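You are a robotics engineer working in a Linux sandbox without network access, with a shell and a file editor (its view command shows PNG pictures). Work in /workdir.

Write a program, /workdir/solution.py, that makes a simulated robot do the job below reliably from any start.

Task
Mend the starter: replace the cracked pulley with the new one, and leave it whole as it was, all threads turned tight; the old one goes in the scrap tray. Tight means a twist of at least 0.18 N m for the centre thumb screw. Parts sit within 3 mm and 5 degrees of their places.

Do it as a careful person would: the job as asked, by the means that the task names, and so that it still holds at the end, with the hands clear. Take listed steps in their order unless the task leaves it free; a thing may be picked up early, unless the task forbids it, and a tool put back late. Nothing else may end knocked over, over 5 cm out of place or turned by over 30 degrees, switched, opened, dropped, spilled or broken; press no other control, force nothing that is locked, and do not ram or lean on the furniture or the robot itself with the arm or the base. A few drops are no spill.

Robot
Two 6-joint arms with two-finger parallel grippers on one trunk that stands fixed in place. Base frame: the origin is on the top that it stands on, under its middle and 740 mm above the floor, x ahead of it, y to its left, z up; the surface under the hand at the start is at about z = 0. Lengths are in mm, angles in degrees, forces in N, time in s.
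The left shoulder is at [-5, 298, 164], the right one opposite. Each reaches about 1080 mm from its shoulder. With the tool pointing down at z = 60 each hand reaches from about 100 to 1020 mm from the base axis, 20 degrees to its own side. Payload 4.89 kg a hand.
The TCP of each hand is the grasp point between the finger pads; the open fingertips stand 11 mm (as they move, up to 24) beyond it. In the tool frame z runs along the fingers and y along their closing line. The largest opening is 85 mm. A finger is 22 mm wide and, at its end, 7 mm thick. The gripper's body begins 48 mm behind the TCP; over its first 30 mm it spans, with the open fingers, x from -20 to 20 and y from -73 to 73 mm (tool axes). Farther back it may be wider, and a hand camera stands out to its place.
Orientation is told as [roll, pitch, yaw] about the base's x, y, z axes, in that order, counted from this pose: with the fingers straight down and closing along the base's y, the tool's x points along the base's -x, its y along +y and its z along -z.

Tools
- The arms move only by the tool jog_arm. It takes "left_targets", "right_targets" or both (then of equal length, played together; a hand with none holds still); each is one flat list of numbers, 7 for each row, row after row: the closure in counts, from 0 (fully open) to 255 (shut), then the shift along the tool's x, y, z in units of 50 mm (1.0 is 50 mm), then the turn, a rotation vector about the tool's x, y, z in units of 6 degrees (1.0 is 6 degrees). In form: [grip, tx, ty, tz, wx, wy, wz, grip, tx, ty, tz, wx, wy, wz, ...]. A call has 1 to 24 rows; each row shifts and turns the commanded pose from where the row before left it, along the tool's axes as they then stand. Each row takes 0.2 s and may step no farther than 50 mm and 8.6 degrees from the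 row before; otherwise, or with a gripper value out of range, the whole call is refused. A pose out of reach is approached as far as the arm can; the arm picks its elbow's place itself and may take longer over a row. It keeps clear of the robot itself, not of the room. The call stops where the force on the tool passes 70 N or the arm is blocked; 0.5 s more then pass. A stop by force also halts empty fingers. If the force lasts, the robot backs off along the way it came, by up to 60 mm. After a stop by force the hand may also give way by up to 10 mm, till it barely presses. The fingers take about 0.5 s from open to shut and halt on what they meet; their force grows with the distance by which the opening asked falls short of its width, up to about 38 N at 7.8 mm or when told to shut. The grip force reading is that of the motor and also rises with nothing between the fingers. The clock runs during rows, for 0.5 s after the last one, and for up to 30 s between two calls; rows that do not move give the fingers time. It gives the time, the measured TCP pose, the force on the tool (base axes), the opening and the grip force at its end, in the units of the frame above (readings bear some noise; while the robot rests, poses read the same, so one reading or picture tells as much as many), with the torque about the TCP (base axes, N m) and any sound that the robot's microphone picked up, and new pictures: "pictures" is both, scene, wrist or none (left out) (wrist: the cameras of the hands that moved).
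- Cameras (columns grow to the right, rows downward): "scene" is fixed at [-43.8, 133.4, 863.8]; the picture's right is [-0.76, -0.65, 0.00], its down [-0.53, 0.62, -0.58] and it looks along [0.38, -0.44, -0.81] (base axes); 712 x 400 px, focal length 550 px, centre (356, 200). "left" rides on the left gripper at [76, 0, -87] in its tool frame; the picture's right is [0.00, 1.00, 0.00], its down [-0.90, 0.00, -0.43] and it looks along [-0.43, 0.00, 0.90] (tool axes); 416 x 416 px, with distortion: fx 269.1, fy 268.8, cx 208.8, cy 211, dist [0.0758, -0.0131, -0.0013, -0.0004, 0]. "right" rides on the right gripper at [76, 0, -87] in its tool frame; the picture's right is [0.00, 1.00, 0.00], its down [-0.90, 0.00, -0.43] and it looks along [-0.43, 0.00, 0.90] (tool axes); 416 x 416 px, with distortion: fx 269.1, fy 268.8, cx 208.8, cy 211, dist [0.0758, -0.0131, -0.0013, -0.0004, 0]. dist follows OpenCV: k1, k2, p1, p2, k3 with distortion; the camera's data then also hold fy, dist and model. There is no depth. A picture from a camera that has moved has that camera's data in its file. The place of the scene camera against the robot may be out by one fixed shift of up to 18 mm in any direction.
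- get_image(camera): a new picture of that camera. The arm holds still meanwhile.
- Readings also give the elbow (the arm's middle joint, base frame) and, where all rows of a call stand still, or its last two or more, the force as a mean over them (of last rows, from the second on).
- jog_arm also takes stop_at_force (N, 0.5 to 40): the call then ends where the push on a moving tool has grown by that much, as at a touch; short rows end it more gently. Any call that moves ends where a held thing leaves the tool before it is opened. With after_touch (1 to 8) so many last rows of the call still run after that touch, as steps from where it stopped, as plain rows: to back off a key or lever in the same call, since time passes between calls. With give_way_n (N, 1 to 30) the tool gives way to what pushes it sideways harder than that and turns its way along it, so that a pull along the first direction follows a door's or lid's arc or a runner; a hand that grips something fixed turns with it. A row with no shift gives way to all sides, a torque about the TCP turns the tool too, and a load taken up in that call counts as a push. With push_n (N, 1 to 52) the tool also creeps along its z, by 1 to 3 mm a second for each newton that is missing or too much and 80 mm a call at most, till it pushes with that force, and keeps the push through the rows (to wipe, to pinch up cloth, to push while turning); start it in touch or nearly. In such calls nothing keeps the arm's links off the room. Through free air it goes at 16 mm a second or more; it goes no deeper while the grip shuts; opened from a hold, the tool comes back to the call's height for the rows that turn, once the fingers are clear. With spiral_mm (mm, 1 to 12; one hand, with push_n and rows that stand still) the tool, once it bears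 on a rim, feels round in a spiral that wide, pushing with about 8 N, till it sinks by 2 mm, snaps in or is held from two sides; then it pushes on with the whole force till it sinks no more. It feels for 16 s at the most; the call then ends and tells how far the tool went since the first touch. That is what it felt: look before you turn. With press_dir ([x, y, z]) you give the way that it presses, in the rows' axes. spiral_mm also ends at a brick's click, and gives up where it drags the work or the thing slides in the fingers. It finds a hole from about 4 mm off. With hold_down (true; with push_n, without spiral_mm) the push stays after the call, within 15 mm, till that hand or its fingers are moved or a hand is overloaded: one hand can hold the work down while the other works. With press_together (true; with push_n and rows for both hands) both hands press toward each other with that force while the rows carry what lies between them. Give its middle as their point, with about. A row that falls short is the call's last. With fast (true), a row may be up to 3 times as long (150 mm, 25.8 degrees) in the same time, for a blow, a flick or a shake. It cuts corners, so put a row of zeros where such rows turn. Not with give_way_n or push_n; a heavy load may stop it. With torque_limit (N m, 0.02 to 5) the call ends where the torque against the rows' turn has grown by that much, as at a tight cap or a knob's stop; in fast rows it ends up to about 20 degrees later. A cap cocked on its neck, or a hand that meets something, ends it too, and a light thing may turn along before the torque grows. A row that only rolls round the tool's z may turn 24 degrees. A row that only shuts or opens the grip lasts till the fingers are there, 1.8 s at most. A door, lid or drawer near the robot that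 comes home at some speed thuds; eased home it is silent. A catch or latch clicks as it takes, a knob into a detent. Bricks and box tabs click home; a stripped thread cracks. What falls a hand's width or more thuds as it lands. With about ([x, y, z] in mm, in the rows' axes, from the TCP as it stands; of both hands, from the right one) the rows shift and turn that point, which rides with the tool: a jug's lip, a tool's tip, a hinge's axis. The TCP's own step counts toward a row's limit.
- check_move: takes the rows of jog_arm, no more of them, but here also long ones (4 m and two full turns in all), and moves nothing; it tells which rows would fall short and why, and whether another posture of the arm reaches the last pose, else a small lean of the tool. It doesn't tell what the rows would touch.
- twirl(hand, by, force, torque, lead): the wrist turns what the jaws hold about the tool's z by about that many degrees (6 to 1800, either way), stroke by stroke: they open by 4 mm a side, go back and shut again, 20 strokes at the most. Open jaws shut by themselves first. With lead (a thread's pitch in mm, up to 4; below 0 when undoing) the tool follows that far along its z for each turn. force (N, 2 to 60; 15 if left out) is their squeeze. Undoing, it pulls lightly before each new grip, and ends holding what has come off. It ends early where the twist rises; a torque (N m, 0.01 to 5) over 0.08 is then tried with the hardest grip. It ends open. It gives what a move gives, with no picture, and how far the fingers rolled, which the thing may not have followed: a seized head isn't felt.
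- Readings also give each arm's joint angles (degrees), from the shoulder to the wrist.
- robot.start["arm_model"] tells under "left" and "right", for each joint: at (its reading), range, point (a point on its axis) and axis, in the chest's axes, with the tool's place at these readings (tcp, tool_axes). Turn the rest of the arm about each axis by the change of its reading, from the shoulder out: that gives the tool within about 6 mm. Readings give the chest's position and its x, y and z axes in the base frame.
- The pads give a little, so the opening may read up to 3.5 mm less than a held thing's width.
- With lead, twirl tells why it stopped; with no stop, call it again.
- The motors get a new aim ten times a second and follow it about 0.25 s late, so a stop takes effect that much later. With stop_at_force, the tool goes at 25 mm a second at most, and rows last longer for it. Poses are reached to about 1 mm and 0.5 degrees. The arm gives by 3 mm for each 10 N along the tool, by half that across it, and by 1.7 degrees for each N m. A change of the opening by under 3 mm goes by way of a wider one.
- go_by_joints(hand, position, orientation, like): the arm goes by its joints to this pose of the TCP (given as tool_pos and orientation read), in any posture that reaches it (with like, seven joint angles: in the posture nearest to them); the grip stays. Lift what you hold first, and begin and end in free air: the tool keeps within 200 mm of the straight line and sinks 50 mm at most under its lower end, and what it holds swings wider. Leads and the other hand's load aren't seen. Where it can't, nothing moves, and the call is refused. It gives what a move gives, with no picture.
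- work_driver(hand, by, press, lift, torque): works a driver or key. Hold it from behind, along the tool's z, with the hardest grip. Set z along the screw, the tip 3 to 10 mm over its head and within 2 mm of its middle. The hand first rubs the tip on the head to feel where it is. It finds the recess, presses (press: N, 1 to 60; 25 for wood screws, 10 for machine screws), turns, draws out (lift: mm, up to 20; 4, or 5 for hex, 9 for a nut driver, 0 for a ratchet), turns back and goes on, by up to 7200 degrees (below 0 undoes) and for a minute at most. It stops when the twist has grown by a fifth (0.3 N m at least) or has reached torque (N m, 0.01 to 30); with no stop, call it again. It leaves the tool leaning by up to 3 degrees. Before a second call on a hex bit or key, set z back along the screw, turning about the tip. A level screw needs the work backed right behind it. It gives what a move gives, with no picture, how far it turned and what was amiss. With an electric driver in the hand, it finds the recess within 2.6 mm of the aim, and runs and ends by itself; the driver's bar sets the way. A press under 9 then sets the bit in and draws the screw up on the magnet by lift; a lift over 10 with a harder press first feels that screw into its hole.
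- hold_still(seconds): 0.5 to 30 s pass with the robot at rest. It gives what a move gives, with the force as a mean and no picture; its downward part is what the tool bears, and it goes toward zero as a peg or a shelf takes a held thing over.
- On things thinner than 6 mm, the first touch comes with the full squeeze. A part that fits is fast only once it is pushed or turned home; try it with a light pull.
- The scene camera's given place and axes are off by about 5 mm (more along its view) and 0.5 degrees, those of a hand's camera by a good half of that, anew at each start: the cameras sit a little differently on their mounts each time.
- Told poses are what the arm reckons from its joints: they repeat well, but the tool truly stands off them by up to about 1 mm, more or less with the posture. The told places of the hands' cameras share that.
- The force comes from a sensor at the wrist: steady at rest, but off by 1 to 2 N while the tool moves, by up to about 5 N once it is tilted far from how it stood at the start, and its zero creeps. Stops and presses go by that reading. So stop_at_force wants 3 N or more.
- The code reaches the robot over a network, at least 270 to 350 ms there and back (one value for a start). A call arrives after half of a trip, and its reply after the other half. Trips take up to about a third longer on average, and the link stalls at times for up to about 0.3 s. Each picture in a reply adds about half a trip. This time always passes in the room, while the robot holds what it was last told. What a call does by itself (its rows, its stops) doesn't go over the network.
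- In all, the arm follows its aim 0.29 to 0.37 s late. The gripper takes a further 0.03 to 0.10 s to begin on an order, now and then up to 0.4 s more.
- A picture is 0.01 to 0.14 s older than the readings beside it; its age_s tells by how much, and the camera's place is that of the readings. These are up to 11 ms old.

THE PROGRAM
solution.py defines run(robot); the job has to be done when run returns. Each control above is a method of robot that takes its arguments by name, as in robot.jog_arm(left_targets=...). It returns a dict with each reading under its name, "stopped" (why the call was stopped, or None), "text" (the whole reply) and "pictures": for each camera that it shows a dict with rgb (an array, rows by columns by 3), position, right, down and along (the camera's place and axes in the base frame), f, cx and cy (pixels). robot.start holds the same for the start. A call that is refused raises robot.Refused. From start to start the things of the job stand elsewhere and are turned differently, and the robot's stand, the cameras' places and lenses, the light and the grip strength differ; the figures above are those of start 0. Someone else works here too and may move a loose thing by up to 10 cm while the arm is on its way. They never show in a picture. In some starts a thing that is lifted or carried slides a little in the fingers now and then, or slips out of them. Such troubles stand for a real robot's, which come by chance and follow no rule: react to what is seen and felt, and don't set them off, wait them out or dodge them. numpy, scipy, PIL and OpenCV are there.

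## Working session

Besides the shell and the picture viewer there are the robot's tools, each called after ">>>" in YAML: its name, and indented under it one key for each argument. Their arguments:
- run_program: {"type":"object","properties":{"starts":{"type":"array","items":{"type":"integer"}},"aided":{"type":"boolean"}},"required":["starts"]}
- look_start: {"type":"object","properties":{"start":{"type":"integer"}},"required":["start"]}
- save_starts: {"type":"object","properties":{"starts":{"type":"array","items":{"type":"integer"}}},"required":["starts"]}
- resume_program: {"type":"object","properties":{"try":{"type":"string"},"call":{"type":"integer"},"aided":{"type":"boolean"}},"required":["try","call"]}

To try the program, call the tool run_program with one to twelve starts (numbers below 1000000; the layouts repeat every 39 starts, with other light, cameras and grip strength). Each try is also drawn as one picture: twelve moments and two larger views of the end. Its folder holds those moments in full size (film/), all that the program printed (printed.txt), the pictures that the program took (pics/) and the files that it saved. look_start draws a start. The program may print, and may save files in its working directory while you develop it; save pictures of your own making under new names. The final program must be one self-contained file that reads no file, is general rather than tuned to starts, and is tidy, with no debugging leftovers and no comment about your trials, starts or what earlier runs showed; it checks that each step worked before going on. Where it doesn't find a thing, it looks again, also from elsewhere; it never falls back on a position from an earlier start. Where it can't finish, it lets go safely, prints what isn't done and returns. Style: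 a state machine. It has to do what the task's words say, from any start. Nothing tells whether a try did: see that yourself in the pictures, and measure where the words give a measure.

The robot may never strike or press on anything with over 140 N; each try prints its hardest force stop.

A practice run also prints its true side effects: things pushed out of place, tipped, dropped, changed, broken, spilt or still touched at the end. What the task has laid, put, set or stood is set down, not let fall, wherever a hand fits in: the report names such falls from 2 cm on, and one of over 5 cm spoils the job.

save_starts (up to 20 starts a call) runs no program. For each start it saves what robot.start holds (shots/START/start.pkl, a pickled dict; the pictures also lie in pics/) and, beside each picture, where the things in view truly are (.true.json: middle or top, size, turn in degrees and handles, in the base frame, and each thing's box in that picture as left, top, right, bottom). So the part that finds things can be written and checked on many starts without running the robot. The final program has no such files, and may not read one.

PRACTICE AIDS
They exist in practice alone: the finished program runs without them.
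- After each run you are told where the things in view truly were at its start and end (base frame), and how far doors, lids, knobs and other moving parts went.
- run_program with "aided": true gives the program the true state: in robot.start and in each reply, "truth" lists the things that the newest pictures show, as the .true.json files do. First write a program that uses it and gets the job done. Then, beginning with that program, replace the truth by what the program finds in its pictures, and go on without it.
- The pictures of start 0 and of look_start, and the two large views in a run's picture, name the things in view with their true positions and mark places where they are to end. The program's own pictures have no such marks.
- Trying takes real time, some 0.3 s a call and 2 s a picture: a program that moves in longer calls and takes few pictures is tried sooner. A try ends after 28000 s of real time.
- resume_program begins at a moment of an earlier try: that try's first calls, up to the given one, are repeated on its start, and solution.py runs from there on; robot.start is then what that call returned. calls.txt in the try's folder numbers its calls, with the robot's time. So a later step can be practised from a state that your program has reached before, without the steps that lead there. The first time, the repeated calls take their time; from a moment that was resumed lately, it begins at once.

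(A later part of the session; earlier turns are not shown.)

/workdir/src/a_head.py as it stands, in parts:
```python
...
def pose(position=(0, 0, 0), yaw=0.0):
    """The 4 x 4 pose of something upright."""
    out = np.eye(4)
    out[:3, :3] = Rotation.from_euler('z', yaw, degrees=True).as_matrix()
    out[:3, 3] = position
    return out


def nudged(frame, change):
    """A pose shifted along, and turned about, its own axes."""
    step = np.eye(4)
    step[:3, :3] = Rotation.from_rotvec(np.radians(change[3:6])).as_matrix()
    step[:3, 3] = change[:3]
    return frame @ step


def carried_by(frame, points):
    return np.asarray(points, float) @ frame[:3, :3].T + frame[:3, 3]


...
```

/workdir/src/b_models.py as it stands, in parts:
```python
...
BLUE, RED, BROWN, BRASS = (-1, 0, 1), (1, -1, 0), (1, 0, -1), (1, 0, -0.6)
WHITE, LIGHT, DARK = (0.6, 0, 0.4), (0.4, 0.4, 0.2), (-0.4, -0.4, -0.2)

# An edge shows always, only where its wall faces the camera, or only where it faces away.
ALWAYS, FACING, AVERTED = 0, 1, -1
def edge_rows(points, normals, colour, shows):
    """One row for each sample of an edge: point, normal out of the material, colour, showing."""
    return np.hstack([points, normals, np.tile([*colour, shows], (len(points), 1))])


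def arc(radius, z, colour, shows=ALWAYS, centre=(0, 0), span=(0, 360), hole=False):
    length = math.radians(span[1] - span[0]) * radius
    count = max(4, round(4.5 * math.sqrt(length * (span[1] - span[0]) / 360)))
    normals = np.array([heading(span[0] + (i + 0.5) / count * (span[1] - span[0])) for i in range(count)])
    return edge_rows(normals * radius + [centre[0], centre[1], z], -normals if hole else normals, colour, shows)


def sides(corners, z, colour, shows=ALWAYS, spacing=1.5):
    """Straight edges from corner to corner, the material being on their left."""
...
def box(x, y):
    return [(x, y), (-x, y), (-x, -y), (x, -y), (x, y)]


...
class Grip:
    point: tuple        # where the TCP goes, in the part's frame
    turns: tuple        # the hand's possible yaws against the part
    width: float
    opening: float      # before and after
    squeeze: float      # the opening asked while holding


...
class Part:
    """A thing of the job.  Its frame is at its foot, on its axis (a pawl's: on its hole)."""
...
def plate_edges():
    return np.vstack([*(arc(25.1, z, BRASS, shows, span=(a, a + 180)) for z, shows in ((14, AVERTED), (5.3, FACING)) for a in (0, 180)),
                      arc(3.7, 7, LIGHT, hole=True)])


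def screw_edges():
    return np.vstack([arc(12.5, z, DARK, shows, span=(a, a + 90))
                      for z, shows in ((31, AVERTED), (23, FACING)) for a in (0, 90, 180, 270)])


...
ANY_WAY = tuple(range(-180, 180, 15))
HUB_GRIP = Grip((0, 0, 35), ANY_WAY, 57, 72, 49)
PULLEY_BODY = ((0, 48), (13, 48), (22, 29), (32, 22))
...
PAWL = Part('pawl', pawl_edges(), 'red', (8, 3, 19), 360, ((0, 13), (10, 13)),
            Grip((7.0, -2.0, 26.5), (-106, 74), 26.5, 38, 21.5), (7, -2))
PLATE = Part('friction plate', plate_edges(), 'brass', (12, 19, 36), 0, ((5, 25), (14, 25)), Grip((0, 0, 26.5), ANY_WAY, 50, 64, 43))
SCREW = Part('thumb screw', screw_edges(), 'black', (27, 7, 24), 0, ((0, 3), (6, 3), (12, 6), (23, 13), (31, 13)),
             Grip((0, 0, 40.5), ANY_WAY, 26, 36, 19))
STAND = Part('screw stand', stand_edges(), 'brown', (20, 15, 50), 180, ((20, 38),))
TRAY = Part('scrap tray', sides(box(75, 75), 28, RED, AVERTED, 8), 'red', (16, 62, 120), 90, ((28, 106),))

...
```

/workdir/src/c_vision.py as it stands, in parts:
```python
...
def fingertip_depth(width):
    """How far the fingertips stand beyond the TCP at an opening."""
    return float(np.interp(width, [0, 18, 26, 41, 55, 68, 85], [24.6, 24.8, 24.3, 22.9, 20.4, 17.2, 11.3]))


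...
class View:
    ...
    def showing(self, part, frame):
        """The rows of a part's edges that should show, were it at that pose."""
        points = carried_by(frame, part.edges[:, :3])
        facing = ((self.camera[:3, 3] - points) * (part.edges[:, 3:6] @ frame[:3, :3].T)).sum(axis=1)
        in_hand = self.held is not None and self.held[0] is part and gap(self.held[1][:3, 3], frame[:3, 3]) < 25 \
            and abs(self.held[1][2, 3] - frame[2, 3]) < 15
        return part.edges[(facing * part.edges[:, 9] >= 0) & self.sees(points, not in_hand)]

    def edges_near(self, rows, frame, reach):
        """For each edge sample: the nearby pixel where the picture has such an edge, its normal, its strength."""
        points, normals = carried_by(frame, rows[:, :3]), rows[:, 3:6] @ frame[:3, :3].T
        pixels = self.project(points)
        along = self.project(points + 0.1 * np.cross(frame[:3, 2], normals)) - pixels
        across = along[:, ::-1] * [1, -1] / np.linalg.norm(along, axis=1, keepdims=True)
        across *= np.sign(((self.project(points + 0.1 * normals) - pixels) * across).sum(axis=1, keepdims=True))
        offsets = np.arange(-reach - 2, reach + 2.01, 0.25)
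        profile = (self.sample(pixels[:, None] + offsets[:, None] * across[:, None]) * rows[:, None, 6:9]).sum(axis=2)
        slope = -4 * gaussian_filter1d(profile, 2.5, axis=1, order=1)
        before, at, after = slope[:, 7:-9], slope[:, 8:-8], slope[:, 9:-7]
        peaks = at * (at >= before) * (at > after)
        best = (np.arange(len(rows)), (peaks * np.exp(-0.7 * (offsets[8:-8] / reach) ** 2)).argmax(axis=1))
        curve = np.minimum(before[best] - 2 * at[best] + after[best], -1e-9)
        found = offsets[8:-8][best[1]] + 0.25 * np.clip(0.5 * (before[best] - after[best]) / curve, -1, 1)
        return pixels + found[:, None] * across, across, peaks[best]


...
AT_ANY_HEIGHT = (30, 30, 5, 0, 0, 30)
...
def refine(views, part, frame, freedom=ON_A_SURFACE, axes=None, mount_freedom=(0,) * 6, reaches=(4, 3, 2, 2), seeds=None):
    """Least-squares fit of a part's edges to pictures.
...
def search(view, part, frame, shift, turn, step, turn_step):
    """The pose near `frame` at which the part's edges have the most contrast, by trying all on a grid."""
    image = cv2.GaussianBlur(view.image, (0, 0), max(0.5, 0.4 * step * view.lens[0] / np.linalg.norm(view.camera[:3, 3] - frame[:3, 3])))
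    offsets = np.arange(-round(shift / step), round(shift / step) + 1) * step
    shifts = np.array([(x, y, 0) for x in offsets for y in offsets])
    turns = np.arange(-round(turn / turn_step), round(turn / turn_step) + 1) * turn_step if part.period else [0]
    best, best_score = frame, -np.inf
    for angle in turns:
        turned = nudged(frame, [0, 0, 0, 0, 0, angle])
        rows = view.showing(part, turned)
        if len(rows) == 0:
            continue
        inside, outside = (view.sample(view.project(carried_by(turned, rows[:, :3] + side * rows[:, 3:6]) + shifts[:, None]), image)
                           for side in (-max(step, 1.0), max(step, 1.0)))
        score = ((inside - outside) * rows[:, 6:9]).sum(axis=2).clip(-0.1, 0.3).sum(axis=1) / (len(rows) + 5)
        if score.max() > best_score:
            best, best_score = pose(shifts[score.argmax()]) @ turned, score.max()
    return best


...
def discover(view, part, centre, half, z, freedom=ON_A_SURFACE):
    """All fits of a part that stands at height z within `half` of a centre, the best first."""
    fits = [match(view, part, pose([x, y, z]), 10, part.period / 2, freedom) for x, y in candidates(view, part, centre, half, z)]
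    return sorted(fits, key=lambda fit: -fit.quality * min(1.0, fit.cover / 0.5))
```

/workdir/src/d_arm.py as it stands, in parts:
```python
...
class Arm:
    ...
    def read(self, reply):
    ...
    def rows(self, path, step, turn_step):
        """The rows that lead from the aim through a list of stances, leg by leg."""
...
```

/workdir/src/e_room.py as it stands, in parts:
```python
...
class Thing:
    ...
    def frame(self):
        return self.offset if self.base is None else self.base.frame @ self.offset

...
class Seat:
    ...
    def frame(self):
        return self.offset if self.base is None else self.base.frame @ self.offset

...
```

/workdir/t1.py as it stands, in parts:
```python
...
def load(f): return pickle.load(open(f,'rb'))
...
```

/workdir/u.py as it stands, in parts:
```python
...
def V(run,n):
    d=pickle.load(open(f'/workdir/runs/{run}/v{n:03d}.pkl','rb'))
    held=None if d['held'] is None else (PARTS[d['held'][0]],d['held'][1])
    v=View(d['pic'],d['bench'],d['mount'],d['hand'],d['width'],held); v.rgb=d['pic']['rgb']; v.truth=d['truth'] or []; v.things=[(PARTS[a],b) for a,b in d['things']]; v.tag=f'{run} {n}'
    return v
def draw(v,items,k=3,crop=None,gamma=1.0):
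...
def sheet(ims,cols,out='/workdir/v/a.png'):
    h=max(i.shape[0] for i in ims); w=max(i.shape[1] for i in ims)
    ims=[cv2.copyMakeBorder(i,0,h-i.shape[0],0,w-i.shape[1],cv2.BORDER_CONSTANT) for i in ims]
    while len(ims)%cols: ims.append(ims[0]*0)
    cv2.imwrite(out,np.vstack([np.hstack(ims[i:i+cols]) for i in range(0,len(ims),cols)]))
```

View /workdir/start0/pics/000_scene.png

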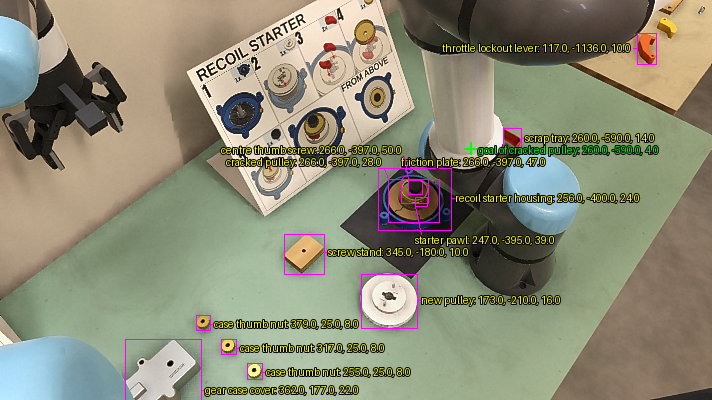

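View /workdir/runs/019_start4/film.png

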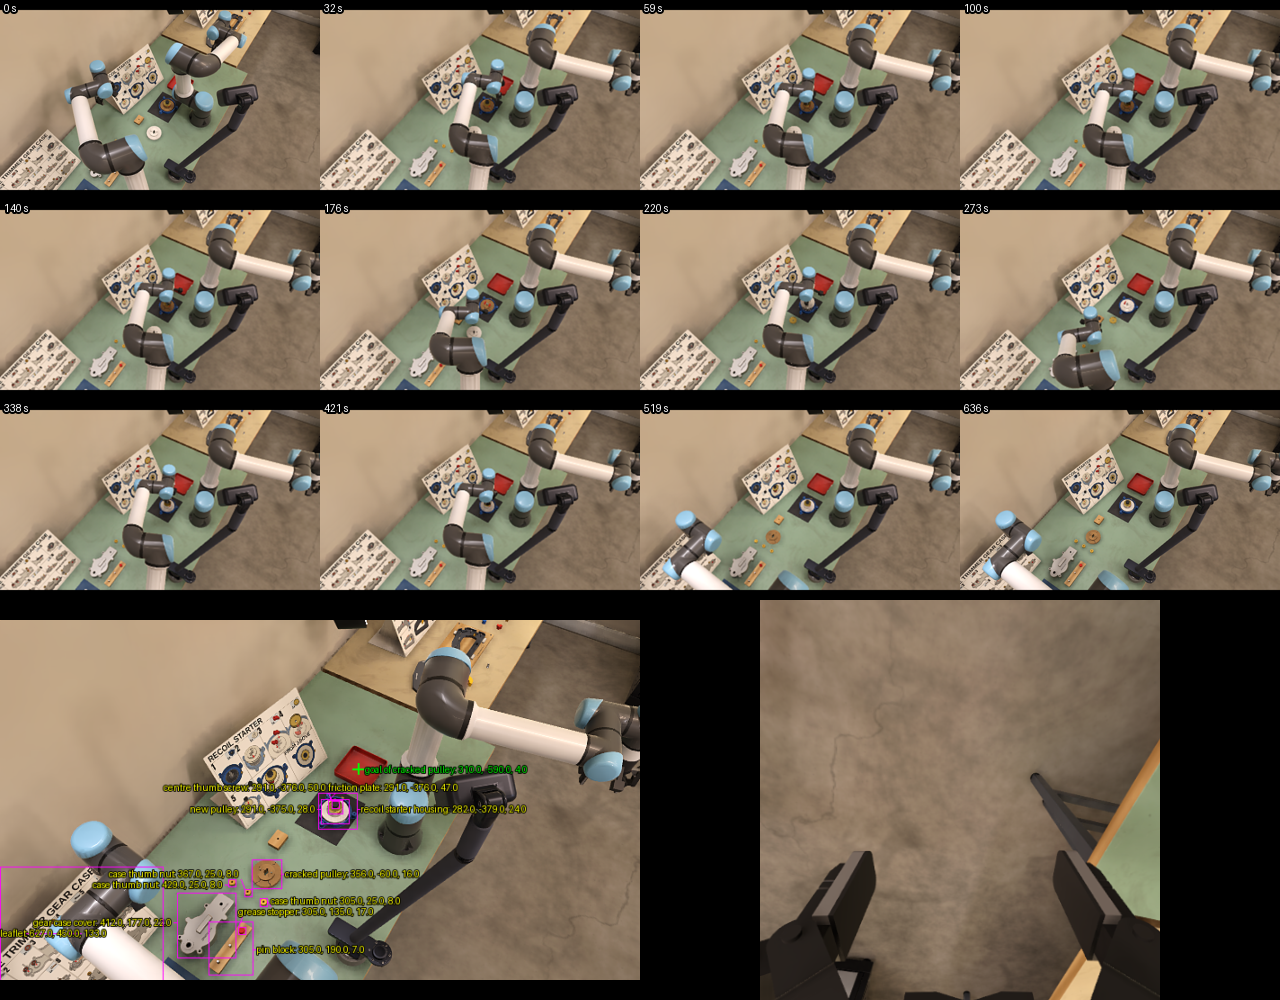

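```bash
cd /workdir && grep -n "chk" runs/019_start4/log.txt | cut -c1-220 | awk '{$1="";$2="";print}' | sort | uniq -c | sort -rn | head; head -12 runs/019_start1/log.txt | cut -c1-250; python -c "
import pickle,numpy as np
np.set_printoptions(suppress=True,precision=3,linewidth=200)
d=pickle.load(open('shots/1/start.pkl','rb'))
for s in ('left','right'):
    m=d['arm_model'][s]
    for k,v in m.items(): print(s,k,np.array(v).tolist())
print({k:v for k,v in d.items() if k not in('pictures','arm_model','text','truth')})
"
```

```text
     60   chk right hand would fall short: row 2, 3, 4 (row 2: joint 1 at its end (1 is at the shoulder); short by 43.0 mm and 0.0 degrees; anot
     44   chk right hand would fall short: row 2, 3, 4, 5, 6, 7, 8, 9, 10, 11, 12, 13, 14, 15, 16, 17, 18, 19, 20, 21 (row 2: joint 1 at its end
     40   chk right hand would fall short: row 3, 4, 5, 6, 7, 8, 9, 10, 11, 12, 13, 14, 15, 16, 17, 18, 19, 20 (row 3: joint 1 at its end (1 is
     28   chk right hand would fall short: row 3, 4, 5, 6, 7, 8, 9, 10, 11, 12, 13, 14, 15, 16, 17, 18, 19, 20, 21, 22, 23 (row 3: joint 1 at it
     28   chk right hand would fall short: row 3, 4, 5, 6, 7, 8, 9, 10, 11, 12, 13, 14, 15, 16, 17, 18, 19, 20, 21, 22 (row 3: joint 1 at its en
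     28   chk right hand would fall short: row 3, 4, 5, 6, 7, 8, 9, 10, 11, 12, 13, 14, 15, 16, 17, 18, 19 (row 3: joint 1 at its end (1 is at t
     28   chk right hand would fall short: row 2, 3, 4, 5, 6, 7, 8, 9, 10, 11, 12, 13, 14, 15, 16, 17, 18, 19, 20 (row 2: joint 1 at its end (1
     24   chk right hand would fall short: row 2, 3, 4, 5, 6, 7, 8, 9, 10, 11, 12, 13, 14, 15, 16, 17, 18, 19, 20, 21, 22, 23, 24 (row 2: joint
     24   chk right hand would fall short: row 2, 3, 4, 5, 6, 7, 8, 9, 10, 11, 12, 13, 14, 15, 16, 17, 18, 19 (row 2: joint 1 at its end (1 is a
     20   chk right hand would fall short: row 3, 4, 5, 6, 7, 8, 9, 10, 11, 12, 13, 14, 15, 16, 17, 18, 19, 20, 21, 22, 23, 24 (row 3: joint 1 a
   0.0 STATE clear_the_right_arm
   0.0       chk right hand would fall short: row 8, 9, 10, 11, 12, 13, 14, 15, 16, 17, 18, 19, 20 (row 8: the arm would meet the other arm; short 
   0.0       chk right hand would fall short: row 8, 9, 10, 11, 12, 13, 14, 15, 16, 17, 18, 19, 20 (row 8: the arm would meet the other arm; short 
   0.0       chk right hand would fall short: row 12, 13, 14, 15, 16, 17, 18, 19, 20, 21 (row 12: the arm would meet the other arm; short by 42.0 m
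   0.0       chk right hand would fall short: row 13, 14, 15, 16, 17, 18, 19, 20, 21, 22 (row 13: the arm would meet the other arm; short by 44.0 m
   0.0       chk right hand would fall short: row 5, 6, 7, 8, 9, 10, 11, 12, 13, 14, 15, 16, 17, 18, 19, 20, 21 (row 5: the arm would meet the othe
   0.0       chk right hand would fall short: row 6, 7, 8, 9, 10, 11, 12, 13, 14, 15, 16, 17, 18, 19, 20, 21, 22 (row 6: the arm would meet the oth
   0.0       chk right hand would fall short: row 5, 6, 7, 8, 9, 10, 11, 12, 13, 14, 15, 16, 17, 18, 19, 20, 21 (row 5: the arm would meet the othe
   0.0       chk right hand would fall short: row 6, 7, 8, 9, 10, 11, 12, 13, 14, 15, 16, 17, 18, 19, 20, 21, 22 (row 6: the arm would meet the oth
   0.0       chk right hand would fall short: row 17, 18, 19, 20 (row 17: joint 1 at its end (1 is at the shoulder); short by 5.0 mm and 1.0 degree
   0.0 TROUBLE clear_the_right_arm the right arm does not get to [-390. -680.  330.]
   0.0   end clear_the_right_arm cpu 0.1
left at [42.85, 10.0, 0.0, 82.8, 92.87, 90.02, 42.86]
left range [[-170.0, 170.0], [-95.0, 112.0], [0.0, 0.0], [2.0, 164.0], [-66.0, 273.0], [-170.0, 170.0], [-175.0, 175.0]]
left point [[60.0, 420.0, 0.0], [-33.9, 318.8, 0.0], [-33.9, 318.8, 0.0], [109.4, 364.7, 418.6], [396.4, 98.4, 399.4], [310.0, 5.3, 399.4], [383.5, -62.8, 299.5]]
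left axis [[0.0, 0.0, -1.0], [0.6801, 0.7331, 0.0], [0.0, 0.0, 0.0], [0.6801, 0.7331, 0.0], [-0.6801, -0.7331, 0.0], [0.7331, -0.6801, 0.0013], [-0.0011, 0.0007, 1.0]]
left slides [False, False, False, False, False, False, False]
left tcp [383.6, -62.9, 157.5]
left tool_axes [[-1.0, -0.0001, -0.0011], [-0.0001, 1.0, -0.0007], [0.0011, -0.0007, -1.0]]
right at [-33.69, -22.69, 0.0, 122.13, 99.51, 90.0, -33.69]
right range [[-170.0, 170.0], [-95.0, 112.0], [0.0, 0.0], [2.0, 164.0], [-66.0, 273.0], [-170.0, 170.0], [-175.0, 175.0]]
right point [[60.0, -420.0, 0.0], [136.5, -305.2, 0.0], [136.5, -305.2, 0.0], [-72.5, -323.2, 392.1], [249.2, -537.7, 327.9], [319.7, -432.1, 327.9], [403.0, -487.6, 228.0]]
right axis [[0.0, 0.0, 1.0], [0.5547, 0.832, 0.0], [0.0, 0.0, 0.0], [0.5547, 0.832, 0.0], [-0.5547, -0.832, 0.0], [-0.832, 0.5547, -0.0013], [0.0011, -0.0008, -1.0]]
right slides [False, False, False, False, False, False, False]
right tcp [403.1, -487.7, 85.9]
right tool_axes [[-1.0, 0.0001, -0.0011], [0.0001, 1.0, -0.0008], [0.0011, -0.0008, -1.0]]
{'stopped': None, 't': 0.0, 'left_tool_pos': [383.6, -63.0, 321.6], 'left_orientation': [0.0, -0.1, 0.0], 'left_contact_force': [0.0, 0.0, 0.0], 'left_moment': [0.0, 0.0, 0.0], 'left_width': 85.2, 'left_gripper_force': 0.1, 'left_joint angles': [42.8, 10.0, 0.0, 82.8, 92.9, 90.0, 42.9], 'left_elbow': [108.8, 365.0, 583.1], 'right_tool_pos': [403.1, -487.6, 250.0], 'right_orientation': [0.0, -0.1, 0.0], 'right_contact_force': [0.0, 0.0, 0.0], 'right_moment': [0.0, 0.0, 0.0], 'right_width': 85.2, 'right_gripper_force': 0.1, 'right_joint angles': [-33.7, -22.7, 0.0, 122.1, 99.5, 90.0, -33.7], 'right_elbow': [-72.9, -323.0, 556.1], 'chest position': [-0.1, 0.2, 163.8], 'chest axes': [[1.0, 0.0, 0.0], [0.0, 1.0, 0.0], [0.0, 0.0, 1.0]]}
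```

```bash
cd /workdir && python - <<'E'
import json,glob,math,numpy as np
for s in range(29):
    T={}
    for f in glob.glob(f'shots/{s}/pics/*.true.json'):
        d=json.load(open(f))
        for t in (d if isinstance(d,list) else d.get('things',[])): T[t['name']]=t
    g=lambda n: T.get(n,{}).get('centre',[np.nan]*3)[:2]
    tr=g('scrap tray'); sc=g('centre thumb screw'); nw=g('new pulley')
    print(s,'axis',sc,T.get('recoil starter housing',{}).get('yaw'),'new',nw,T.get('new pulley',{}).get('yaw'),'rR %.0f'%math.hypot(nw[0]-60,nw[1]+420),'tray',tr,'rR %.0f rL %.0f'%(math.hypot(tr[0]-60,tr[1]+420),math.hypot(tr[0]-60,tr[1]-420)))
E
grep -B18 "twists" runs/019_start0/log.txt | cut -c1-170
```

```text
0 axis [266.0, -397.0] -75.0 new [173.0, -210.0] -164.0 rR 238 tray [260.0, -590.0] rR 262 rL 1030
1 axis [315.0, -370.0] -90.0 new [199.0, -144.0] -171.0 rR 309 tray [310.0, -590.0] rR 302 rL 1040
2 axis [215.0, -420.0] -90.0 new [167.0, -213.0] -118.0 rR 233 tray [210.0, -640.0] rR 266 rL 1071
3 axis [215.0, -420.0] -90.0 new [148.0, -214.0] 28.0 rR 224 tray [210.0, -640.0] rR 266 rL 1071
4 axis [293.0, -375.0] -69.0 new [258.0, -155.0] -65.0 rR 331 tray [310.0, -590.0] rR 302 rL 1040
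5 axis [315.0, -270.0] -90.0 new [nan, nan] None rR nan tray [310.0, -490.0] rR 260 rL 944
6 axis [319.0, -368.0] -82.0 new [273.0, -160.0] 39.0 rR 336 tray [310.0, -590.0] rR 302 rL 1040
7 axis [315.0, -320.0] -90.0 new [143.0, -118.0] 161.0 rR 313 tray [310.0, -540.0] rR 277 rL 992
8 axis [316.0, -337.0] -77.0 new [240.0, -123.0] 88.0 rR 347 tray [310.0, -540.0] rR 277 rL 992
9 axis [215.0, -420.0] -90.0 new [159.0, -187.0] -110.0 rR 253 tray [210.0, -640.0] rR 266 rL 1071
10 axis [215.0, -420.0] -90.0 new [29.0, -268.0] 74.0 rR 155 tray [210.0, -640.0] rR 266 rL 1071
11 axis [315.0, -320.0] -90.0 new [267.0, -160.0] 95.0 rR 332 tray [310.0, -540.0] rR 277 rL 992
12 axis [215.0, -420.0] -90.0 new [nan, nan] None rR nan tray [210.0, -640.0] rR 266 rL 1071
13 axis [315.0, -320.0] -90.0 new [188.0, -153.0] 143.0 rR 296 tray [310.0, -540.0] rR 277 rL 992
14 axis [315.0, -370.0] -90.0 new [256.0, -149.0] -144.0 rR 334 tray [310.0, -590.0] rR 302 rL 1040
15 axis [265.0, -370.0] -90.0 new [112.0, -147.0] 60.0 rR 278 tray [260.0, -590.0] rR 262 rL 1030
16 axis [272.0, -282.0] -83.0 new [197.0, -118.0] 89.0 rR 332 tray [260.0, -490.0] rR 212 rL 932
17 axis [265.0, -370.0] -90.0 new [88.0, -214.0] -134.0 rR 208 tray [260.0, -590.0] rR 262 rL 1030
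18 axis [315.0, -320.0] -90.0 new [177.0, -103.0] 152.0 rR 338 tray [310.0, -540.0] rR 277 rL 992
19 axis [313.0, -357.0] -100.0 new [253.0, -63.0] 173.0 rR 406 tray [310.0, -590.0] rR 302 rL 1040
20 axis [315.0, -220.0] -90.0 new [276.0, 59.0] 142.0 rR 525 tray [310.0, -440.0] rR 251 rL 896
21 axis [315.0, -320.0] -90.0 new [199.0, -113.0] 137.0 rR 337 tray [310.0, -540.0] rR 277 rL 992
22 axis [215.0, -420.0] -90.0 new [nan, nan] None rR nan tray [210.0, -640.0] rR 266 rL 1071
23 axis [315.0, -320.0] -90.0 new [156.0, -158.0] 66.0 rR 279 tray [310.0, -540.0] rR 277 rL 992
24 axis [215.0, -420.0] -90.0 new [nan, nan] None rR nan tray [210.0, -640.0] rR 266 rL 1071
25 axis [315.0, -320.0] -90.0 new [181.0, -122.0] 84.0 rR 322 tray [310.0, -540.0] rR 277 rL 992
26 axis [315.0, -220.0] -90.0 new [162.0, -6.0] -145.0 rR 426 tray [310.0, -440.0] rR 251 rL 896
27 axis [319.0, -350.0] -102.0 new [248.0, -163.0] -87.0 rR 318 tray [310.0, -590.0] rR 302 rL 1040
28 axis [315.0, -320.0] -90.0 new [180.0, -107.0] 88.0 rR 335 tray [310.0, -540.0] rR 277 rL 992
 433.7     jog l 18  [264.0, -393.6, 80.2] [-0.2, 0.1, 93.0] F [-0.3, -1.4, 0.8] Mz -0.03 w 25.6 22.2 
 439.5     jog l 24 {'push_n': 7.0, 'torque_limit': 0.09} [264.1, -393.6, 79.7] [-0.2, -0.1, -58.0] F [-1.5, 0.2, 6.1] Mz 0.0 w 25.6 22.2 
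 444.3     jog l 24 {'push_n': 7.0, 'torque_limit': 0.09} [264.1, -393.7, 79.3] [0.1, -0.1, 176.3] F [-1.2, -1.0, 1.1] Mz -0.14 w 25.6 22.2 stopped in row 20 (left hand):
 449.5     jog l 17  [264.1, -393.4, 83.5] [0.1, -0.1, 93.3] F [-0.1, -0.7, 0.9] Mz -0.01 w 26.0 38.0 
 451.9     jog l 7 {'push_n': 7.0} [264.1, -393.5, 83.5] [0.1, 0.0, 88.4] F [-1.0, 2.0, 8.2] Mz 0.04 w 26.0 37.3 
 454.2     jog l 7 {'push_n': 7.0} [264.2, -393.5, 83.5] [0.1, 0.0, 83.4] F [-0.3, 0.8, 6.4] Mz 0.06 w 26.0 37.9 
 456.6     jog l 7 {'push_n': 7.0} [264.2, -393.5, 83.5] [0.1, 0.1, 78.4] F [-0.3, 1.6, 5.8] Mz 0.1 w 26.0 37.6 
 459.0     jog l 7 {'push_n': 7.0} [264.2, -393.5, 83.5] [0.1, 0.1, 73.6] F [-1.2, 1.0, 5.6] Mz 0.13 w 26.0 37.1 
 461.4     jog l 7 {'push_n': 7.0} [264.2, -393.6, 83.5] [0.2, 0.2, 68.7] F [-0.3, 0.8, 6.3] Mz 0.13 w 26.0 38.1 
 463.8     jog l 7 {'push_n': 7.0} [263.9, -393.9, 83.3] [0.1, -0.1, 63.6] F [-0.5, 1.2, 5.5] Mz 0.13 w 26.0 38.1 
 466.1     jog l 7 {'push_n': 7.0} [263.4, -394.6, 83.3] [0.1, 0.0, 58.6] F [-1.1, 1.0, 7.5] Mz 0.14 w 25.6 37.7 
 468.5     jog l 7 {'push_n': 7.0} [263.5, -394.4, 83.3] [0.0, 0.2, 53.7] F [-2.5, 0.4, 7.6] Mz 0.16 w 25.6 38.2 
 470.9     jog l 7 {'push_n': 7.0} [263.7, -394.4, 83.2] [0.0, 0.0, 48.6] F [-1.1, 0.3, 6.2] Mz 0.19 w 25.6 37.7 
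 473.3     jog l 7 {'push_n': 7.0} [263.4, -394.7, 83.1] [-0.1, 0.2, 43.7] F [-1.0, -3.9, 7.6] Mz 0.14 w 25.6 38.2 
 475.6     jog l 7 {'push_n': 7.0} [263.8, -394.5, 83.1] [-0.1, 0.3, 38.7] F [0.4, -2.1, 5.9] Mz 0.19 w 25.6 37.7 
 478.0     jog l 7 {'push_n': 7.0} [263.4, -394.1, 83.0] [-0.2, 0.0, 33.5] F [-2.3, -0.5, 7.3] Mz 0.21 w 25.6 37.8 
 480.4     jog l 7 {'push_n': 7.0} [263.4, -394.3, 82.9] [-0.2, 0.1, 28.6] F [-2.6, -1.3, 7.5] Mz 0.23 w 25.6 38.2 
 482.8     jog l 7 {'push_n': 7.0} [263.8, -394.2, 82.9] [-0.2, 0.2, 23.8] F [-1.2, 0.1, 8.0] Mz 0.18 w 25.6 37.8 
 482.8   twists [0.0, 0.04, 0.06, 0.1, 0.13, 0.13, 0.13, 0.14, 0.16, 0.19, 0.14, 0.19, 0.21, 0.23, 0.18] wound 2241
```

```bash
cd /workdir && for s in 0 4 5 7 8 11; do echo "== $s"; awk '/STATE/{st=$3} /rec housing/{k=st; if(!(k in seen)){seen[k]=1; sub(/.*\[/,"[",$0); }}' runs/019_start$s/log.txt; python - <<E
import re
st='';out=[];prev=None
for l in open('runs/019_start$s/log.txt'):
    w=l.split()
    if w[1]=='STATE': st=w[2]
    if w[1]=='rec' and w[2]=='housing':
        m=re.search(r'\[(.*?)\] (\S+)',l); v=(m[1].split()[:2],m[2])
        if st!=prev: out.append('%s %s,%s %s'%(st[:9],*v[0],v[1]))
        prev=st
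print(' | '.join(out))
E
done; grep -B14 "twists" runs/019_start11/log.txt | cut -c1-150
```

```text
== 0
calibrate 265.8,-397.3 45.1 | undo_scre 266.,-396.4 44.9 | remove_pl 266.7,-395.8 45.2 | read_pull 266.8,-395.8 45.2 | remove_pu 267.1,-395.8 -74.8 | fit_pulle 266.9,-395.9 -74.8 | fit_pawls 266.8,-395.8 -74.8 | fit_plate 266.7,-395.6 -74.8 | start_scr 266.7,-395.9 -74.8 | tighten_s 263.9,-393.8 -74.0 | clear_the 265.3,-393.3 -91.6
== 4
calibrate 294.6,-374.3 50.6 | undo_scre 292.2,-375. 50.4 | remove_pl 291.6,-375.5 50.7 | read_pull 291.5,-375.1 50.7 | remove_pu 291.4,-375.2 -69.3 | fit_pulle 291.5,-375.4 -69.2 | fit_pawls 291.6,-375.3 -69.3 | fit_plate 291.6,-375.1 -69.3 | start_scr 291.8,-375.5 -69.3 | tighten_s 291.,-375.6 -69.3 | clear_the 290.5,-375.9 -69.6
== 5
calibrate 314.2,-271.1 30.0 | undo_scre 315.3,-270.4 30.0 | remove_pl 314.3,-270.4 30.1 | read_pull 314.6,-270.5 30.2 | remove_pu 314.4,-270.3 -89.8 | fit_pulle 314.2,-270.7 -89.8 | fit_pawls 314.,-270.8 -89.9 | fit_plate 314.2,-270.6 -89.8 | start_scr 314.3,-270.6 -89.8 | tighten_s 313.6,-269.8 -89.5 | clear_the 314.4,-269.7 -95.5
== 7
calibrate 317.3,-318.7 29.9 | undo_scre 315.4,-320. 30.1 | remove_pl 315.3,-319.7 30.1 | read_pull 315.7,-319.7 30.2 | remove_pu 315.2,-319.9 -89.9 | fit_pulle 315.5,-319.7 -89.6 | fit_pawls 315.3,-319.7 -89.8 | fit_plate 315.3,-319.9 -89.9 | start_scr 315.4,-319.7 -89.9 | tighten_s 315.5,-319.8 -89.8 | clear_the 316.3,-319.4 -91.0
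== 8
calibrate 315.1,-338.8 42.5 | undo_scre 316.2,-337.3 42.5 | remove_pl 315.2,-336.3 42.5 | read_pull 315.6,-336.4 42.6 | remove_pu 315.3,-336.5 -77.5 | fit_pulle 315.4,-336.5 -77.5 | fit_pawls 315.2,-336.3 -77.4 | fit_plate 315.4,-336.4 -77.5 | start_scr 315.2,-336.1 -77.5 | tighten_s 314.9,-336.4 -77.7 | clear_the 315.,-336.4 -79.4
== 11
calibrate 313.4,-321.2 30.2 | undo_scre 314.9,-319.8 30.2 | remove_pl 314.3,-319.4 31.3 | read_pull 314.2,-319.5 31.3 | remove_pu 314.1,-319.4 -88.7 | fit_pulle 314.3,-319.5 -88.7 | fit_pawls 314.1,-319.4 -88.7 | fit_plate 314.2,-319.2 -88.7 | start_scr 314.3,-319.4 -88.6 | tighten_s 314.6,-318.7 -88.7 | clear_the 315.5,-318.2 -93.4
 409.5     jog l 24 {'push_n': 7.0, 'torque_limit': 0.09} [314.4, -318.3, 79.3] [0.0, 0.3, -57.5] F [-1.8, 4.7, 6.6] Mz 0.01 w 25.5 18.5 
 414.2     jog l 24 {'push_n': 7.0, 'torque_limit': 0.09} [315.1, -318.8, 78.5] [-0.2, 0.0, -177.2] F [0.3, -0.1, 0.5] Mz -0.01 w 25.5 19.0 stopped in
 419.2     jog l 16  [315.0, -319.0, 83.7] [0.0, 0.2, 93.4] F [-0.3, -0.8, 0.2] Mz 0.01 w 25.5 31.6 
 421.6     jog l 7 {'push_n': 7.0} [315.0, -319.0, 83.7] [-0.1, 0.2, 88.4] F [-1.0, 1.4, 6.5] Mz 0.04 w 25.5 31.5 
 423.9     jog l 7 {'push_n': 7.0} [315.0, -319.0, 83.7] [-0.1, 0.2, 83.4] F [-1.1, 1.5, 6.5] Mz 0.06 w 25.5 31.6 
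 426.3     jog l 7 {'push_n': 7.0} [315.0, -319.0, 83.7] [-0.1, 0.2, 78.7] F [-1.6, 1.7, 8.2] Mz 0.08 w 25.5 31.6 
 428.6     jog l 7 {'push_n': 7.0} [315.0, -319.0, 83.7] [-0.1, 0.3, 73.6] F [-1.2, 1.2, 6.0] Mz 0.11 w 25.5 31.9 
 431.0     jog l 7 {'push_n': 7.0} [315.0, -319.0, 83.7] [-0.1, 0.3, 68.9] F [-1.4, 1.6, 6.7] Mz 0.13 w 25.5 31.5 
 433.3     jog l 7 {'push_n': 7.0} [315.0, -319.0, 83.7] [-0.1, 0.3, 63.9] F [-0.7, 1.4, 6.1] Mz 0.16 w 25.5 31.8 
 435.6     jog l 7 {'push_n': 7.0} [315.1, -319.0, 83.7] [-0.1, 0.3, 58.9] F [-1.2, 1.3, 6.5] Mz 0.21 w 25.5 31.6 
 438.0     jog l 7 {'push_n': 7.0} [315.1, -319.0, 83.7] [-0.1, 0.3, 54.1] F [-1.0, 1.9, 8.5] Mz 0.24 w 25.5 31.5 
 440.4     jog l 7 {'push_n': 7.0} [315.2, -319.2, 83.6] [-0.1, 0.2, 49.0] F [0.6, -2.5, 5.9] Mz 0.24 w 25.5 31.5 
 442.7     jog l 7 {'push_n': 7.0} [315.4, -319.1, 83.5] [-0.2, 0.2, 43.9] F [0.2, -2.5, 5.9] Mz 0.17 w 25.5 31.8 
 445.1     jog l 7 {'push_n': 7.0} [315.5, -318.8, 83.4] [-0.2, 0.2, 38.8] F [-0.2, 4.1, 6.8] Mz 0.21 w 25.5 31.7 
 445.1   twists [0.0, 0.04, 0.06, 0.08, 0.11, 0.13, 0.16, 0.21, 0.24, 0.24, 0.17, 0.21] wound 2220
```

```bash
cd /workdir && awk '/STATE start_screw/,/STATE tighten/' runs/019_start0/log.txt | grep -v "jog" | cut -c1-170; grep -A12 "STATE stow_screw" runs/019_start0/log.txt | grep -v jog | cut -c1-170
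```

```text
 308.2 STATE start_screw
 311.4   look 31 left [ 345.8 -178.5   93.4    0.2    0.  -179.9]
 311.4   rec thumb screw True 0.80/0.50 [ 346.6 -179.1    8. ] 45.2 ERR [0.6 0.9] z0.0 yaw 0.0 tilt 0
 317.8   hold thumb screw [  0.1   0.  -40.5] yaw -134.9
 323.5   look 32 left [ 267.3 -395.2   99.6    0.1    0.  -179.9]
 323.5   load thumb screw 0.55 [ -0.2   0.3 -38. ] yaw -134.9 tilt 0.3 ERR [2.5 0.4] z2.7 yaw 0.0 tilt 1
 323.5   rec housing True 1.00/0.50 [ 266.7 -395.9    3. ] -74.8 ERR [0.  0.5] z0.0 yaw 0.2 tilt 0
 339.1   lower False over 2.6 miss [-0.5 -0.2  2.6  0.1  0.  -0.1]
 342.8   look 33 left [ 266.  -394.8   96.2    0.2    0.5 -179.9]
 342.8   load thumb screw 0.44 [ -0.    0.4 -38.4] yaw -134.9 tilt 0.4 ERR [2.4 0.7] z1.8 yaw 0.0 tilt 0
 342.8   rec housing True 1.00/0.50 [ 264.9 -395.5    3. ] -74.2 ERR [0.2 0.7] z0.0 yaw -0.2 tilt 0
 353.9   lower True over 2.0 miss [ 0.2  0.9  2.   0.1 -0.   0.2]
 355.9   end start_screw cpu 0.3
 355.9 STATE tighten_screw
 146.5 STATE stow_screw
 150.1   look 11 left [ 346.8 -172.9   86.     0.     0.1    6. ]
 150.1   load thumb screw 1.00 [  0.8   0.4 -39.6] yaw 38.9 tilt 0.0 ERR [0.4 1.6] z-0.6 yaw 0.0 tilt 0
 150.1   rec screw stand True 0.75/0.77 [ 345.1 -179.     0. ] -89.8 ERR [0.1 1. ] z0.0 yaw 0.2 tilt 0
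 156.9   lower True over -0.9 miss [ 0.5 -0.1 -0.9 -0.   0.1 -0.3]
 158.7   look 12 left [ 344.8 -179.5   92.2    0.     0.1    6. ]
 158.7   rec thumb screw True 1.00/0.50 [ 345.3 -179.1    8. ] 45.2 ERR [-0.7  0.9] z0.0 yaw 0.0 tilt 0
 158.7   end stow_screw cpu 0.2
 158.7 STATE remove_plate
```

```bash
cd /workdir && cat > t2.py <<'E'
from u import *
ims=[]
for run,n in (('019_start0',11),('019_start0',12),('019_start0',31),('019_start0',32),('019_start7',31),('019_start7',32)):
    v=V(run,n)
    fr=v.held[1] if v.held else [f for p,f in v.things if p is SCREW][0]
    c=carried_by(fr,[0,0,20])
    ims.append(draw(v,[(SCREW,fr)],k=3,crop=(c,62),gamma=0.6))
sheet(ims,3)
E
python t2.py
```

```text
(no output)
```

View /workdir/v/a.png

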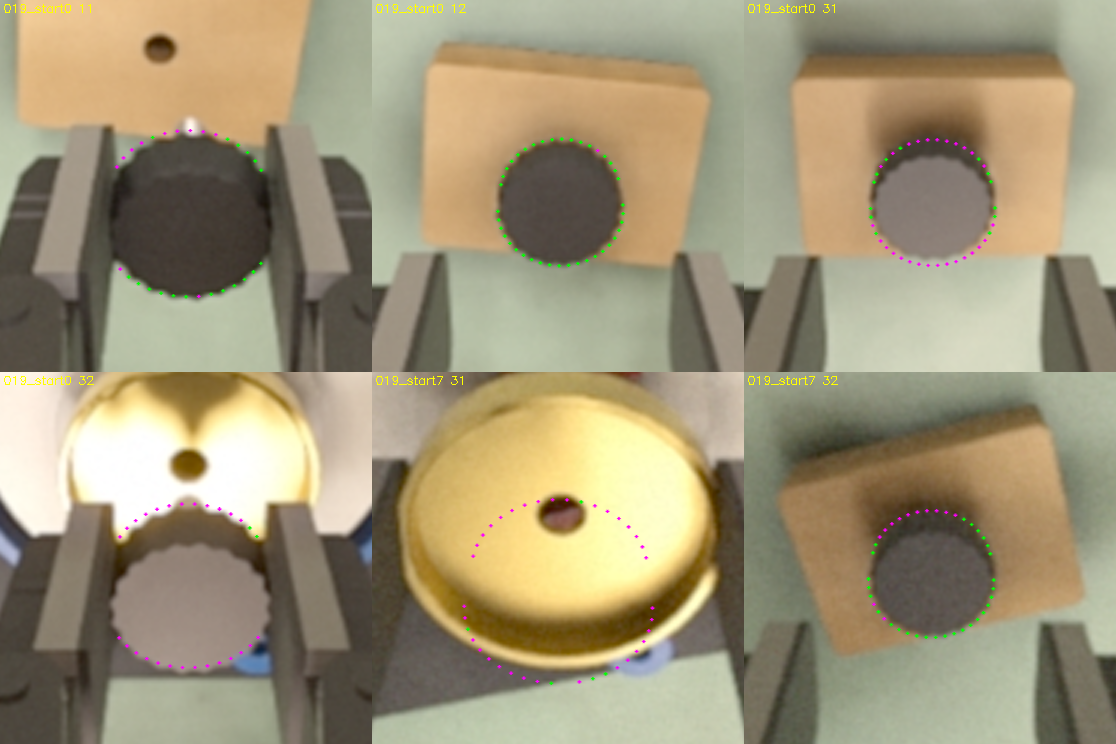

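```bash
cd /workdir && git log --oneline 2>/dev/null | head -3; cp -r src src_019 && python - <<'E'
import re
p='src/a_head.py'; s=open(p).read()
s=s.replace('''def carried_by(''','''def change_between(frame, other):
    """The nudge that takes one pose to another."""
    step = np.linalg.inv(frame) @ other
    return np.array([*step[:3, 3], *np.degrees(Rotation.from_matrix(step[:3, :3]).as_rotvec())])


def carried_by(''')
open(p,'w').write(s)
p='src/b_models.py'; s=open(p).read()
s=s.replace('''WHITE, LIGHT, DARK = (0.6, 0, 0.4), (0.4, 0.4, 0.2), (-0.4, -0.4, -0.2)
''','''WHITE, LIGHT = (0.6, 0, 0.4), (0.4, 0.4, 0.2)
GLOSSY = (0.45, 0.45, 0.1)      # may be lighter or darker than its background
''')
s=s.replace('''colour, showing."""
    return np.hstack([points, normals, np.tile([*colour, shows], (len(points), 1))])''','''colour, showing, gloss."""
    return np.hstack([points, normals, np.tile([*colour, shows, colour is GLOSSY], (len(points), 1))])''')
s=s.replace("arc(12.5, z, DARK,","arc(12.5, z, GLOSSY,")
open(p,'w').write(s)
p='src/c_vision.py'; s=open(p).read()
s=s.replace('''order=1)
''','''order=1)
        slope = np.where(rows[:, 10:], np.abs(slope), slope)
''')
s=s.replace('''        score = ((inside - outside) * rows[:, 6:9]).sum(axis=2).clip(-0.1, 0.3).sum(axis=1) / (len(rows) + 5)
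''','''        contrast = ((inside - outside) * rows[:, 6:9]).sum(axis=2)
        score = np.where(rows[:, 10], np.abs(contrast), contrast).clip(-0.1, 0.3).sum(axis=1) / (len(rows) + 5)
''')
open(p,'w').write(s)
E
cat > t3.py <<'E'
from u import *
import re
def variants(part):
    if part is SCREW:
        return {'dark':np.vstack([arc(12.5, z, (-.4,-.4,-.2), sh, span=(a, a + 90)) for z, sh in ((31, AVERTED), (23, FACING)) for a in (0, 90, 180, 270)]),
                'gloss':screw_edges(),
                'gloss+top':np.vstack([arc(12.5, z, GLOSSY, sh, span=(a, a + 90)) for z, sh in ((31, ALWAYS), (23, FACING)) for a in (0, 90, 180, 270)])}
    return {'brass':plate_edges(),
            'gloss':np.vstack([*(arc(25.1, z, GLOSSY, shows, span=(a, a + 180)) for z, shows in ((14, AVERTED), (5.3, FACING)) for a in (0, 180)),arc(3.7, 7, LIGHT, hole=True)])}
for part,tn in ((SCREW,'centre thumb screw'),(PLATE,'friction plate')):
  var=variants(part)
  for d in sorted(glob.glob('runs/019_start*')):
    run=d[5:]
    for f in sorted(glob.glob(d+'/v0*.pkl')):
        v=V(run,int(f[-7:-4]))
        if not v.held or v.held[0] is not part: continue
        t=[t for t in v.truth if t['name']==tn]
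        if not t: continue
        out=[]
        for name,e in var.items():
            part.edges=e
            axes=nudged(v.hand,[0,0,5-fingertip_depth(v.width),0,0,0])
            fits=[(refine([v],part,pose((0,0,-sl))@v.held[1],(0.8,0.4,0.7,0,0.5,2),axes,reaches=(3,2,2)),sl) for sl in np.arange(0,14,1.5)]
            fit,sl=max(fits,key=lambda p:p[0].quality-0.015*p[1])
            err=fit.frame[:3,3]-[*t[0]['centre'][:2],t[0]['foot_top_z'][0]]
            out.append('%s q%.2f %s'%(name,fit.quality,np.round(v.hand[:3,:3].T@err,1)))
        print(run[4:],f[-7:-4],' | '.join(out))
E
python t3.py
```

```text
start0 011 dark q1.00 [ 0.6  1.5 -0.6] | gloss q1.00 [ 0.6  1.5 -0.6] | gloss+top q0.70 [ 0.7  1.5 -0.7]
start0 032 dark q0.48 [-1.5 -0.4  0.4] | gloss q0.97 [-1.3 -0.4  0. ] | gloss+top q0.64 [-1.4 -0.4 -0.1]
start0 033 dark q0.44 [-2.5 -0.6  2. ] | gloss q0.93 [-1.7 -0.7  0.1] | gloss+top q0.59 [-2.5 -0.2  0.4]
start11 011 dark q0.81 [ 0.3 -0.  -0.3] | gloss q0.87 [ 0.2 -0.1  0. ] | gloss+top q0.59 [ 0.2 -0.1  0.1]
start11 032 dark q0.76 [0.2 0.1 0.1] | gloss q0.93 [ 0.7  0.1 -0.5] | gloss+top q0.61 [0.2 0.1 0. ]
start2 011 dark q1.00 [ 0.3  0.2 -0.6] | gloss q1.00 [ 0.3  0.2 -0.6] | gloss+top q0.68 [ 0.3  0.2 -0.6]
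start3 011 dark q1.00 [-0.3  0.8  0. ] | gloss q1.00 [-0.3  0.8  0. ] | gloss+top q0.67 [-0.3  0.8  0. ]
start4 011 dark q1.00 [-0.7  0.3 -0.7] | gloss q1.00 [-0.7  0.3 -0.7] | gloss+top q0.66 [-0.7  0.3 -0.7]
start4 032 dark q0.86 [ 0.7  0.2 -0.1] | gloss q0.93 [ 0.7  0.2 -0.1] | gloss+top q0.52 [ 0.8  0.3 -0.8]
start5 011 dark q1.00 [-0.7  0.4  0.6] | gloss q1.00 [-0.7  0.4  0.6] | gloss+top q0.68 [-0.8  0.5  0.6]
start5 032 dark q0.74 [-1.4  0.7  1.2] | gloss q0.89 [-1.3  0.8  1.2] | gloss+top q0.60 [-1.4  0.8  1.2]
start6 011 dark q0.69 [-0.  -0.4 -0.8] | gloss q0.83 [-0.2 -0.3 -0.2] | gloss+top q0.55 [-0.2 -0.4  0. ]
start7 011 dark q0.94 [-1.1 -0.1 -0.9] | gloss q0.94 [-1.2 -0.1 -0.9] | gloss+top q0.62 [-1.1 -0.1 -1. ]
start7 012 dark q0.90 [-1.1  0.1 -1.1] | gloss q0.90 [-1.1  0.1 -1.1] | gloss+top q0.59 [-1.1  0.1 -1.1]
start7 033 dark q0.58 [-0.6 -1.  -0.1] | gloss q0.55 [-0.6 -1.  -0.1] | gloss+top q0.35 [-0.5 -0.9 -0.3]
start8 011 dark q1.00 [-0.5 -0.3 -0.6] | gloss q1.00 [-0.5 -0.3 -0.6] | gloss+top q0.69 [-0.5 -0.3 -0.6]
start8 033 dark q0.60 [-1.1 -0.7  0.8] | gloss q0.80 [-0.8 -0.7  0. ] | gloss+top q0.51 [-0.8 -0.7  0. ]
start0 014 brass q0.55 [ 0.2  0.  -0.7] | gloss q0.76 [ 1.5 -0.  -3.9]
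start0 030 brass q0.86 [-0.1 -0.8  0.4] | gloss q0.92 [ 0.  -0.8  0.2]
start11 014 brass q0.70 [0.7 0.6 0.7] | gloss q0.76 [ 1.7  0.7 -2.2]
start11 030 brass q0.89 [ 0.7 -0.2  0.1] | gloss q0.96 [ 0.8 -0.2 -0.1]
start2 014 brass q0.77 [ 0.8  1.1 -0.3] | gloss q0.89 [ 0.6  0.9 -0.2]
start3 014 brass q0.71 [-0.6  0.4  0.2] | gloss q0.82 [-0.4  0.4 -0. ]
start4 014 brass q0.64 [-0.6 -0.  -0.5] | gloss q0.67 [ 1.2  0.5 -3.9]
start4 030 brass q0.91 [ 1.1 -0.3  0.3] | gloss q0.94 [ 1.1 -0.4  0.2]
start5 014 brass q0.61 [0.6 0.4 0.1] | gloss q0.73 [ 1.2  0.5 -2.1]
start5 030 brass q0.80 [-0.2  0.4  0.4] | gloss q0.80 [-0.1  0.3  0.2]
start7 015 brass q0.74 [-0.   0.3 -0.2] | gloss q0.57 [ 0.6  0.2 -2.7]
start7 031 brass q0.93 [-0.4 -0.  -0.1] | gloss q0.91 [-0.4 -0.1 -0.2]
start8 014 brass q0.65 [ 0.5 -0.6 -0.6] | gloss q0.70 [ 0.8 -0.4 -2.4]
start8 031 brass q0.87 [ 0.2 -0.6  0.3] | gloss q0.95 [ 0.3 -0.6  0.4]
```

```bash
cd /workdir && python - <<'E'
p='src/b_models.py'; s=open(p).read()
s=s.replace('''    point: tuple        # where the TCP goes, in the part's frame
    turns: tuple        # the hand's possible yaws against the part
''','''    point: tuple        # midway between the places that the pads touch, in the part's frame
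    depth: float        # how far the fingertips go below that point
    turns: tuple        # the hand's possible yaws against the part
''')
s=s.replace("Grip((0, 0, 35), ANY_WAY, 57, 72, 49)","Grip((0, 0, 19), 4, ANY_WAY, 57, 72, 49)")
s=s.replace("Grip((7.0, -2.0, 26.5), (-106, 74)","Grip((7, -2, 6.2), 4, (-106, 74)")
s=s.replace("Grip((0, 0, 26.5), ANY_WAY, 50, 64, 43)","Grip((0, 0, 9.7), 4.5, ANY_WAY, 50, 64, 43)")
s=s.replace("Grip((0, 0, 40.5), ANY_WAY, 26, 36, 19)","Grip((0, 0, 27), 10.8, ANY_WAY, 26, 36, 19)")
s=s.replace("""TRAY = Part('scrap tray', sides(box(75, 75), 28, RED, AVERTED, 8),""","""TRAY = Part('scrap tray', np.vstack([sides(box(75, 75), 28, RED, AVERTED, 8), sides(box(75, 75), 0, RED, FACING, 8)]),""")
open(p,'w').write(s)
E
cat > t4.py <<'E'
from u import *
for d in sorted(glob.glob('runs/019_start*')):
    run=d[5:]
    if run=='019_start1': continue
    out=[]
    for n in range(1,5):
        v=V(run,n); t=[t for t in v.truth if t['name']=='scrap tray']
        for f in discover(v,TRAY,(250,-250),520,0,AT_ANY_HEIGHT)[:1]:
            if f.quality>.5: out.append('%d q%.2f c%.2f %s'%(n,f.quality,f.cover,np.round(f.frame[:2,3]-t[0]['centre'][:2]) if t else None))
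    print(run,' | '.join(out))
E
python t4.py; python - <<'E'
import re,glob,numpy as np
for d in sorted(glob.glob('/workdir/runs/019_start*')):
    z=[]
    for l in open(d+'/log.txt'):
        m=re.search(r'jog l.*Mz (\S+) w (\S+)',l)
        if m and float(l.split()[0])>300 and 34<float(m[2])<39 : z.append(float(m[1]))
    if z: print(d[-8:],len(z),np.round([np.mean(z),np.std(z)],3))
E
```

```text
019_start0 3 q0.96 c0.34 [ 3. -5.]
019_start10 3 q0.85 c0.27 None
019_start11 3 q0.71 c0.50 [2. 3.] | 4 q1.00 c0.20 None
019_start2 3 q0.86 c0.24 None
019_start3 
019_start4 3 q0.86 c0.34 [-2. -9.]
019_start5 2 q0.94 c0.20 None | 3 q0.79 c0.50 [ 0. -7.] | 4 q0.85 c0.35 [ -8. -16.]
019_start6 3 q0.94 c0.34 [ 0. -7.]
019_start7 3 q0.71 c0.50 [-0.  3.] | 4 q0.87 c0.20 None
019_start8 3 q0.71 c0.50 [3. 2.] | 4 q0.94 c0.20 None
019_start9 3 q0.92 c0.24 None
9_start0 9 [-0.032  0.017]
_start11 9 [0.009 0.011]
9_start2 3 [0.013 0.009]
9_start3 4 [-0.012  0.011]
9_start4 9 [0.003 0.017]
9_start5 7 [0.007 0.012]
9_start7 9 [-0.003  0.013]
9_start8 9 [0.003 0.011]
```

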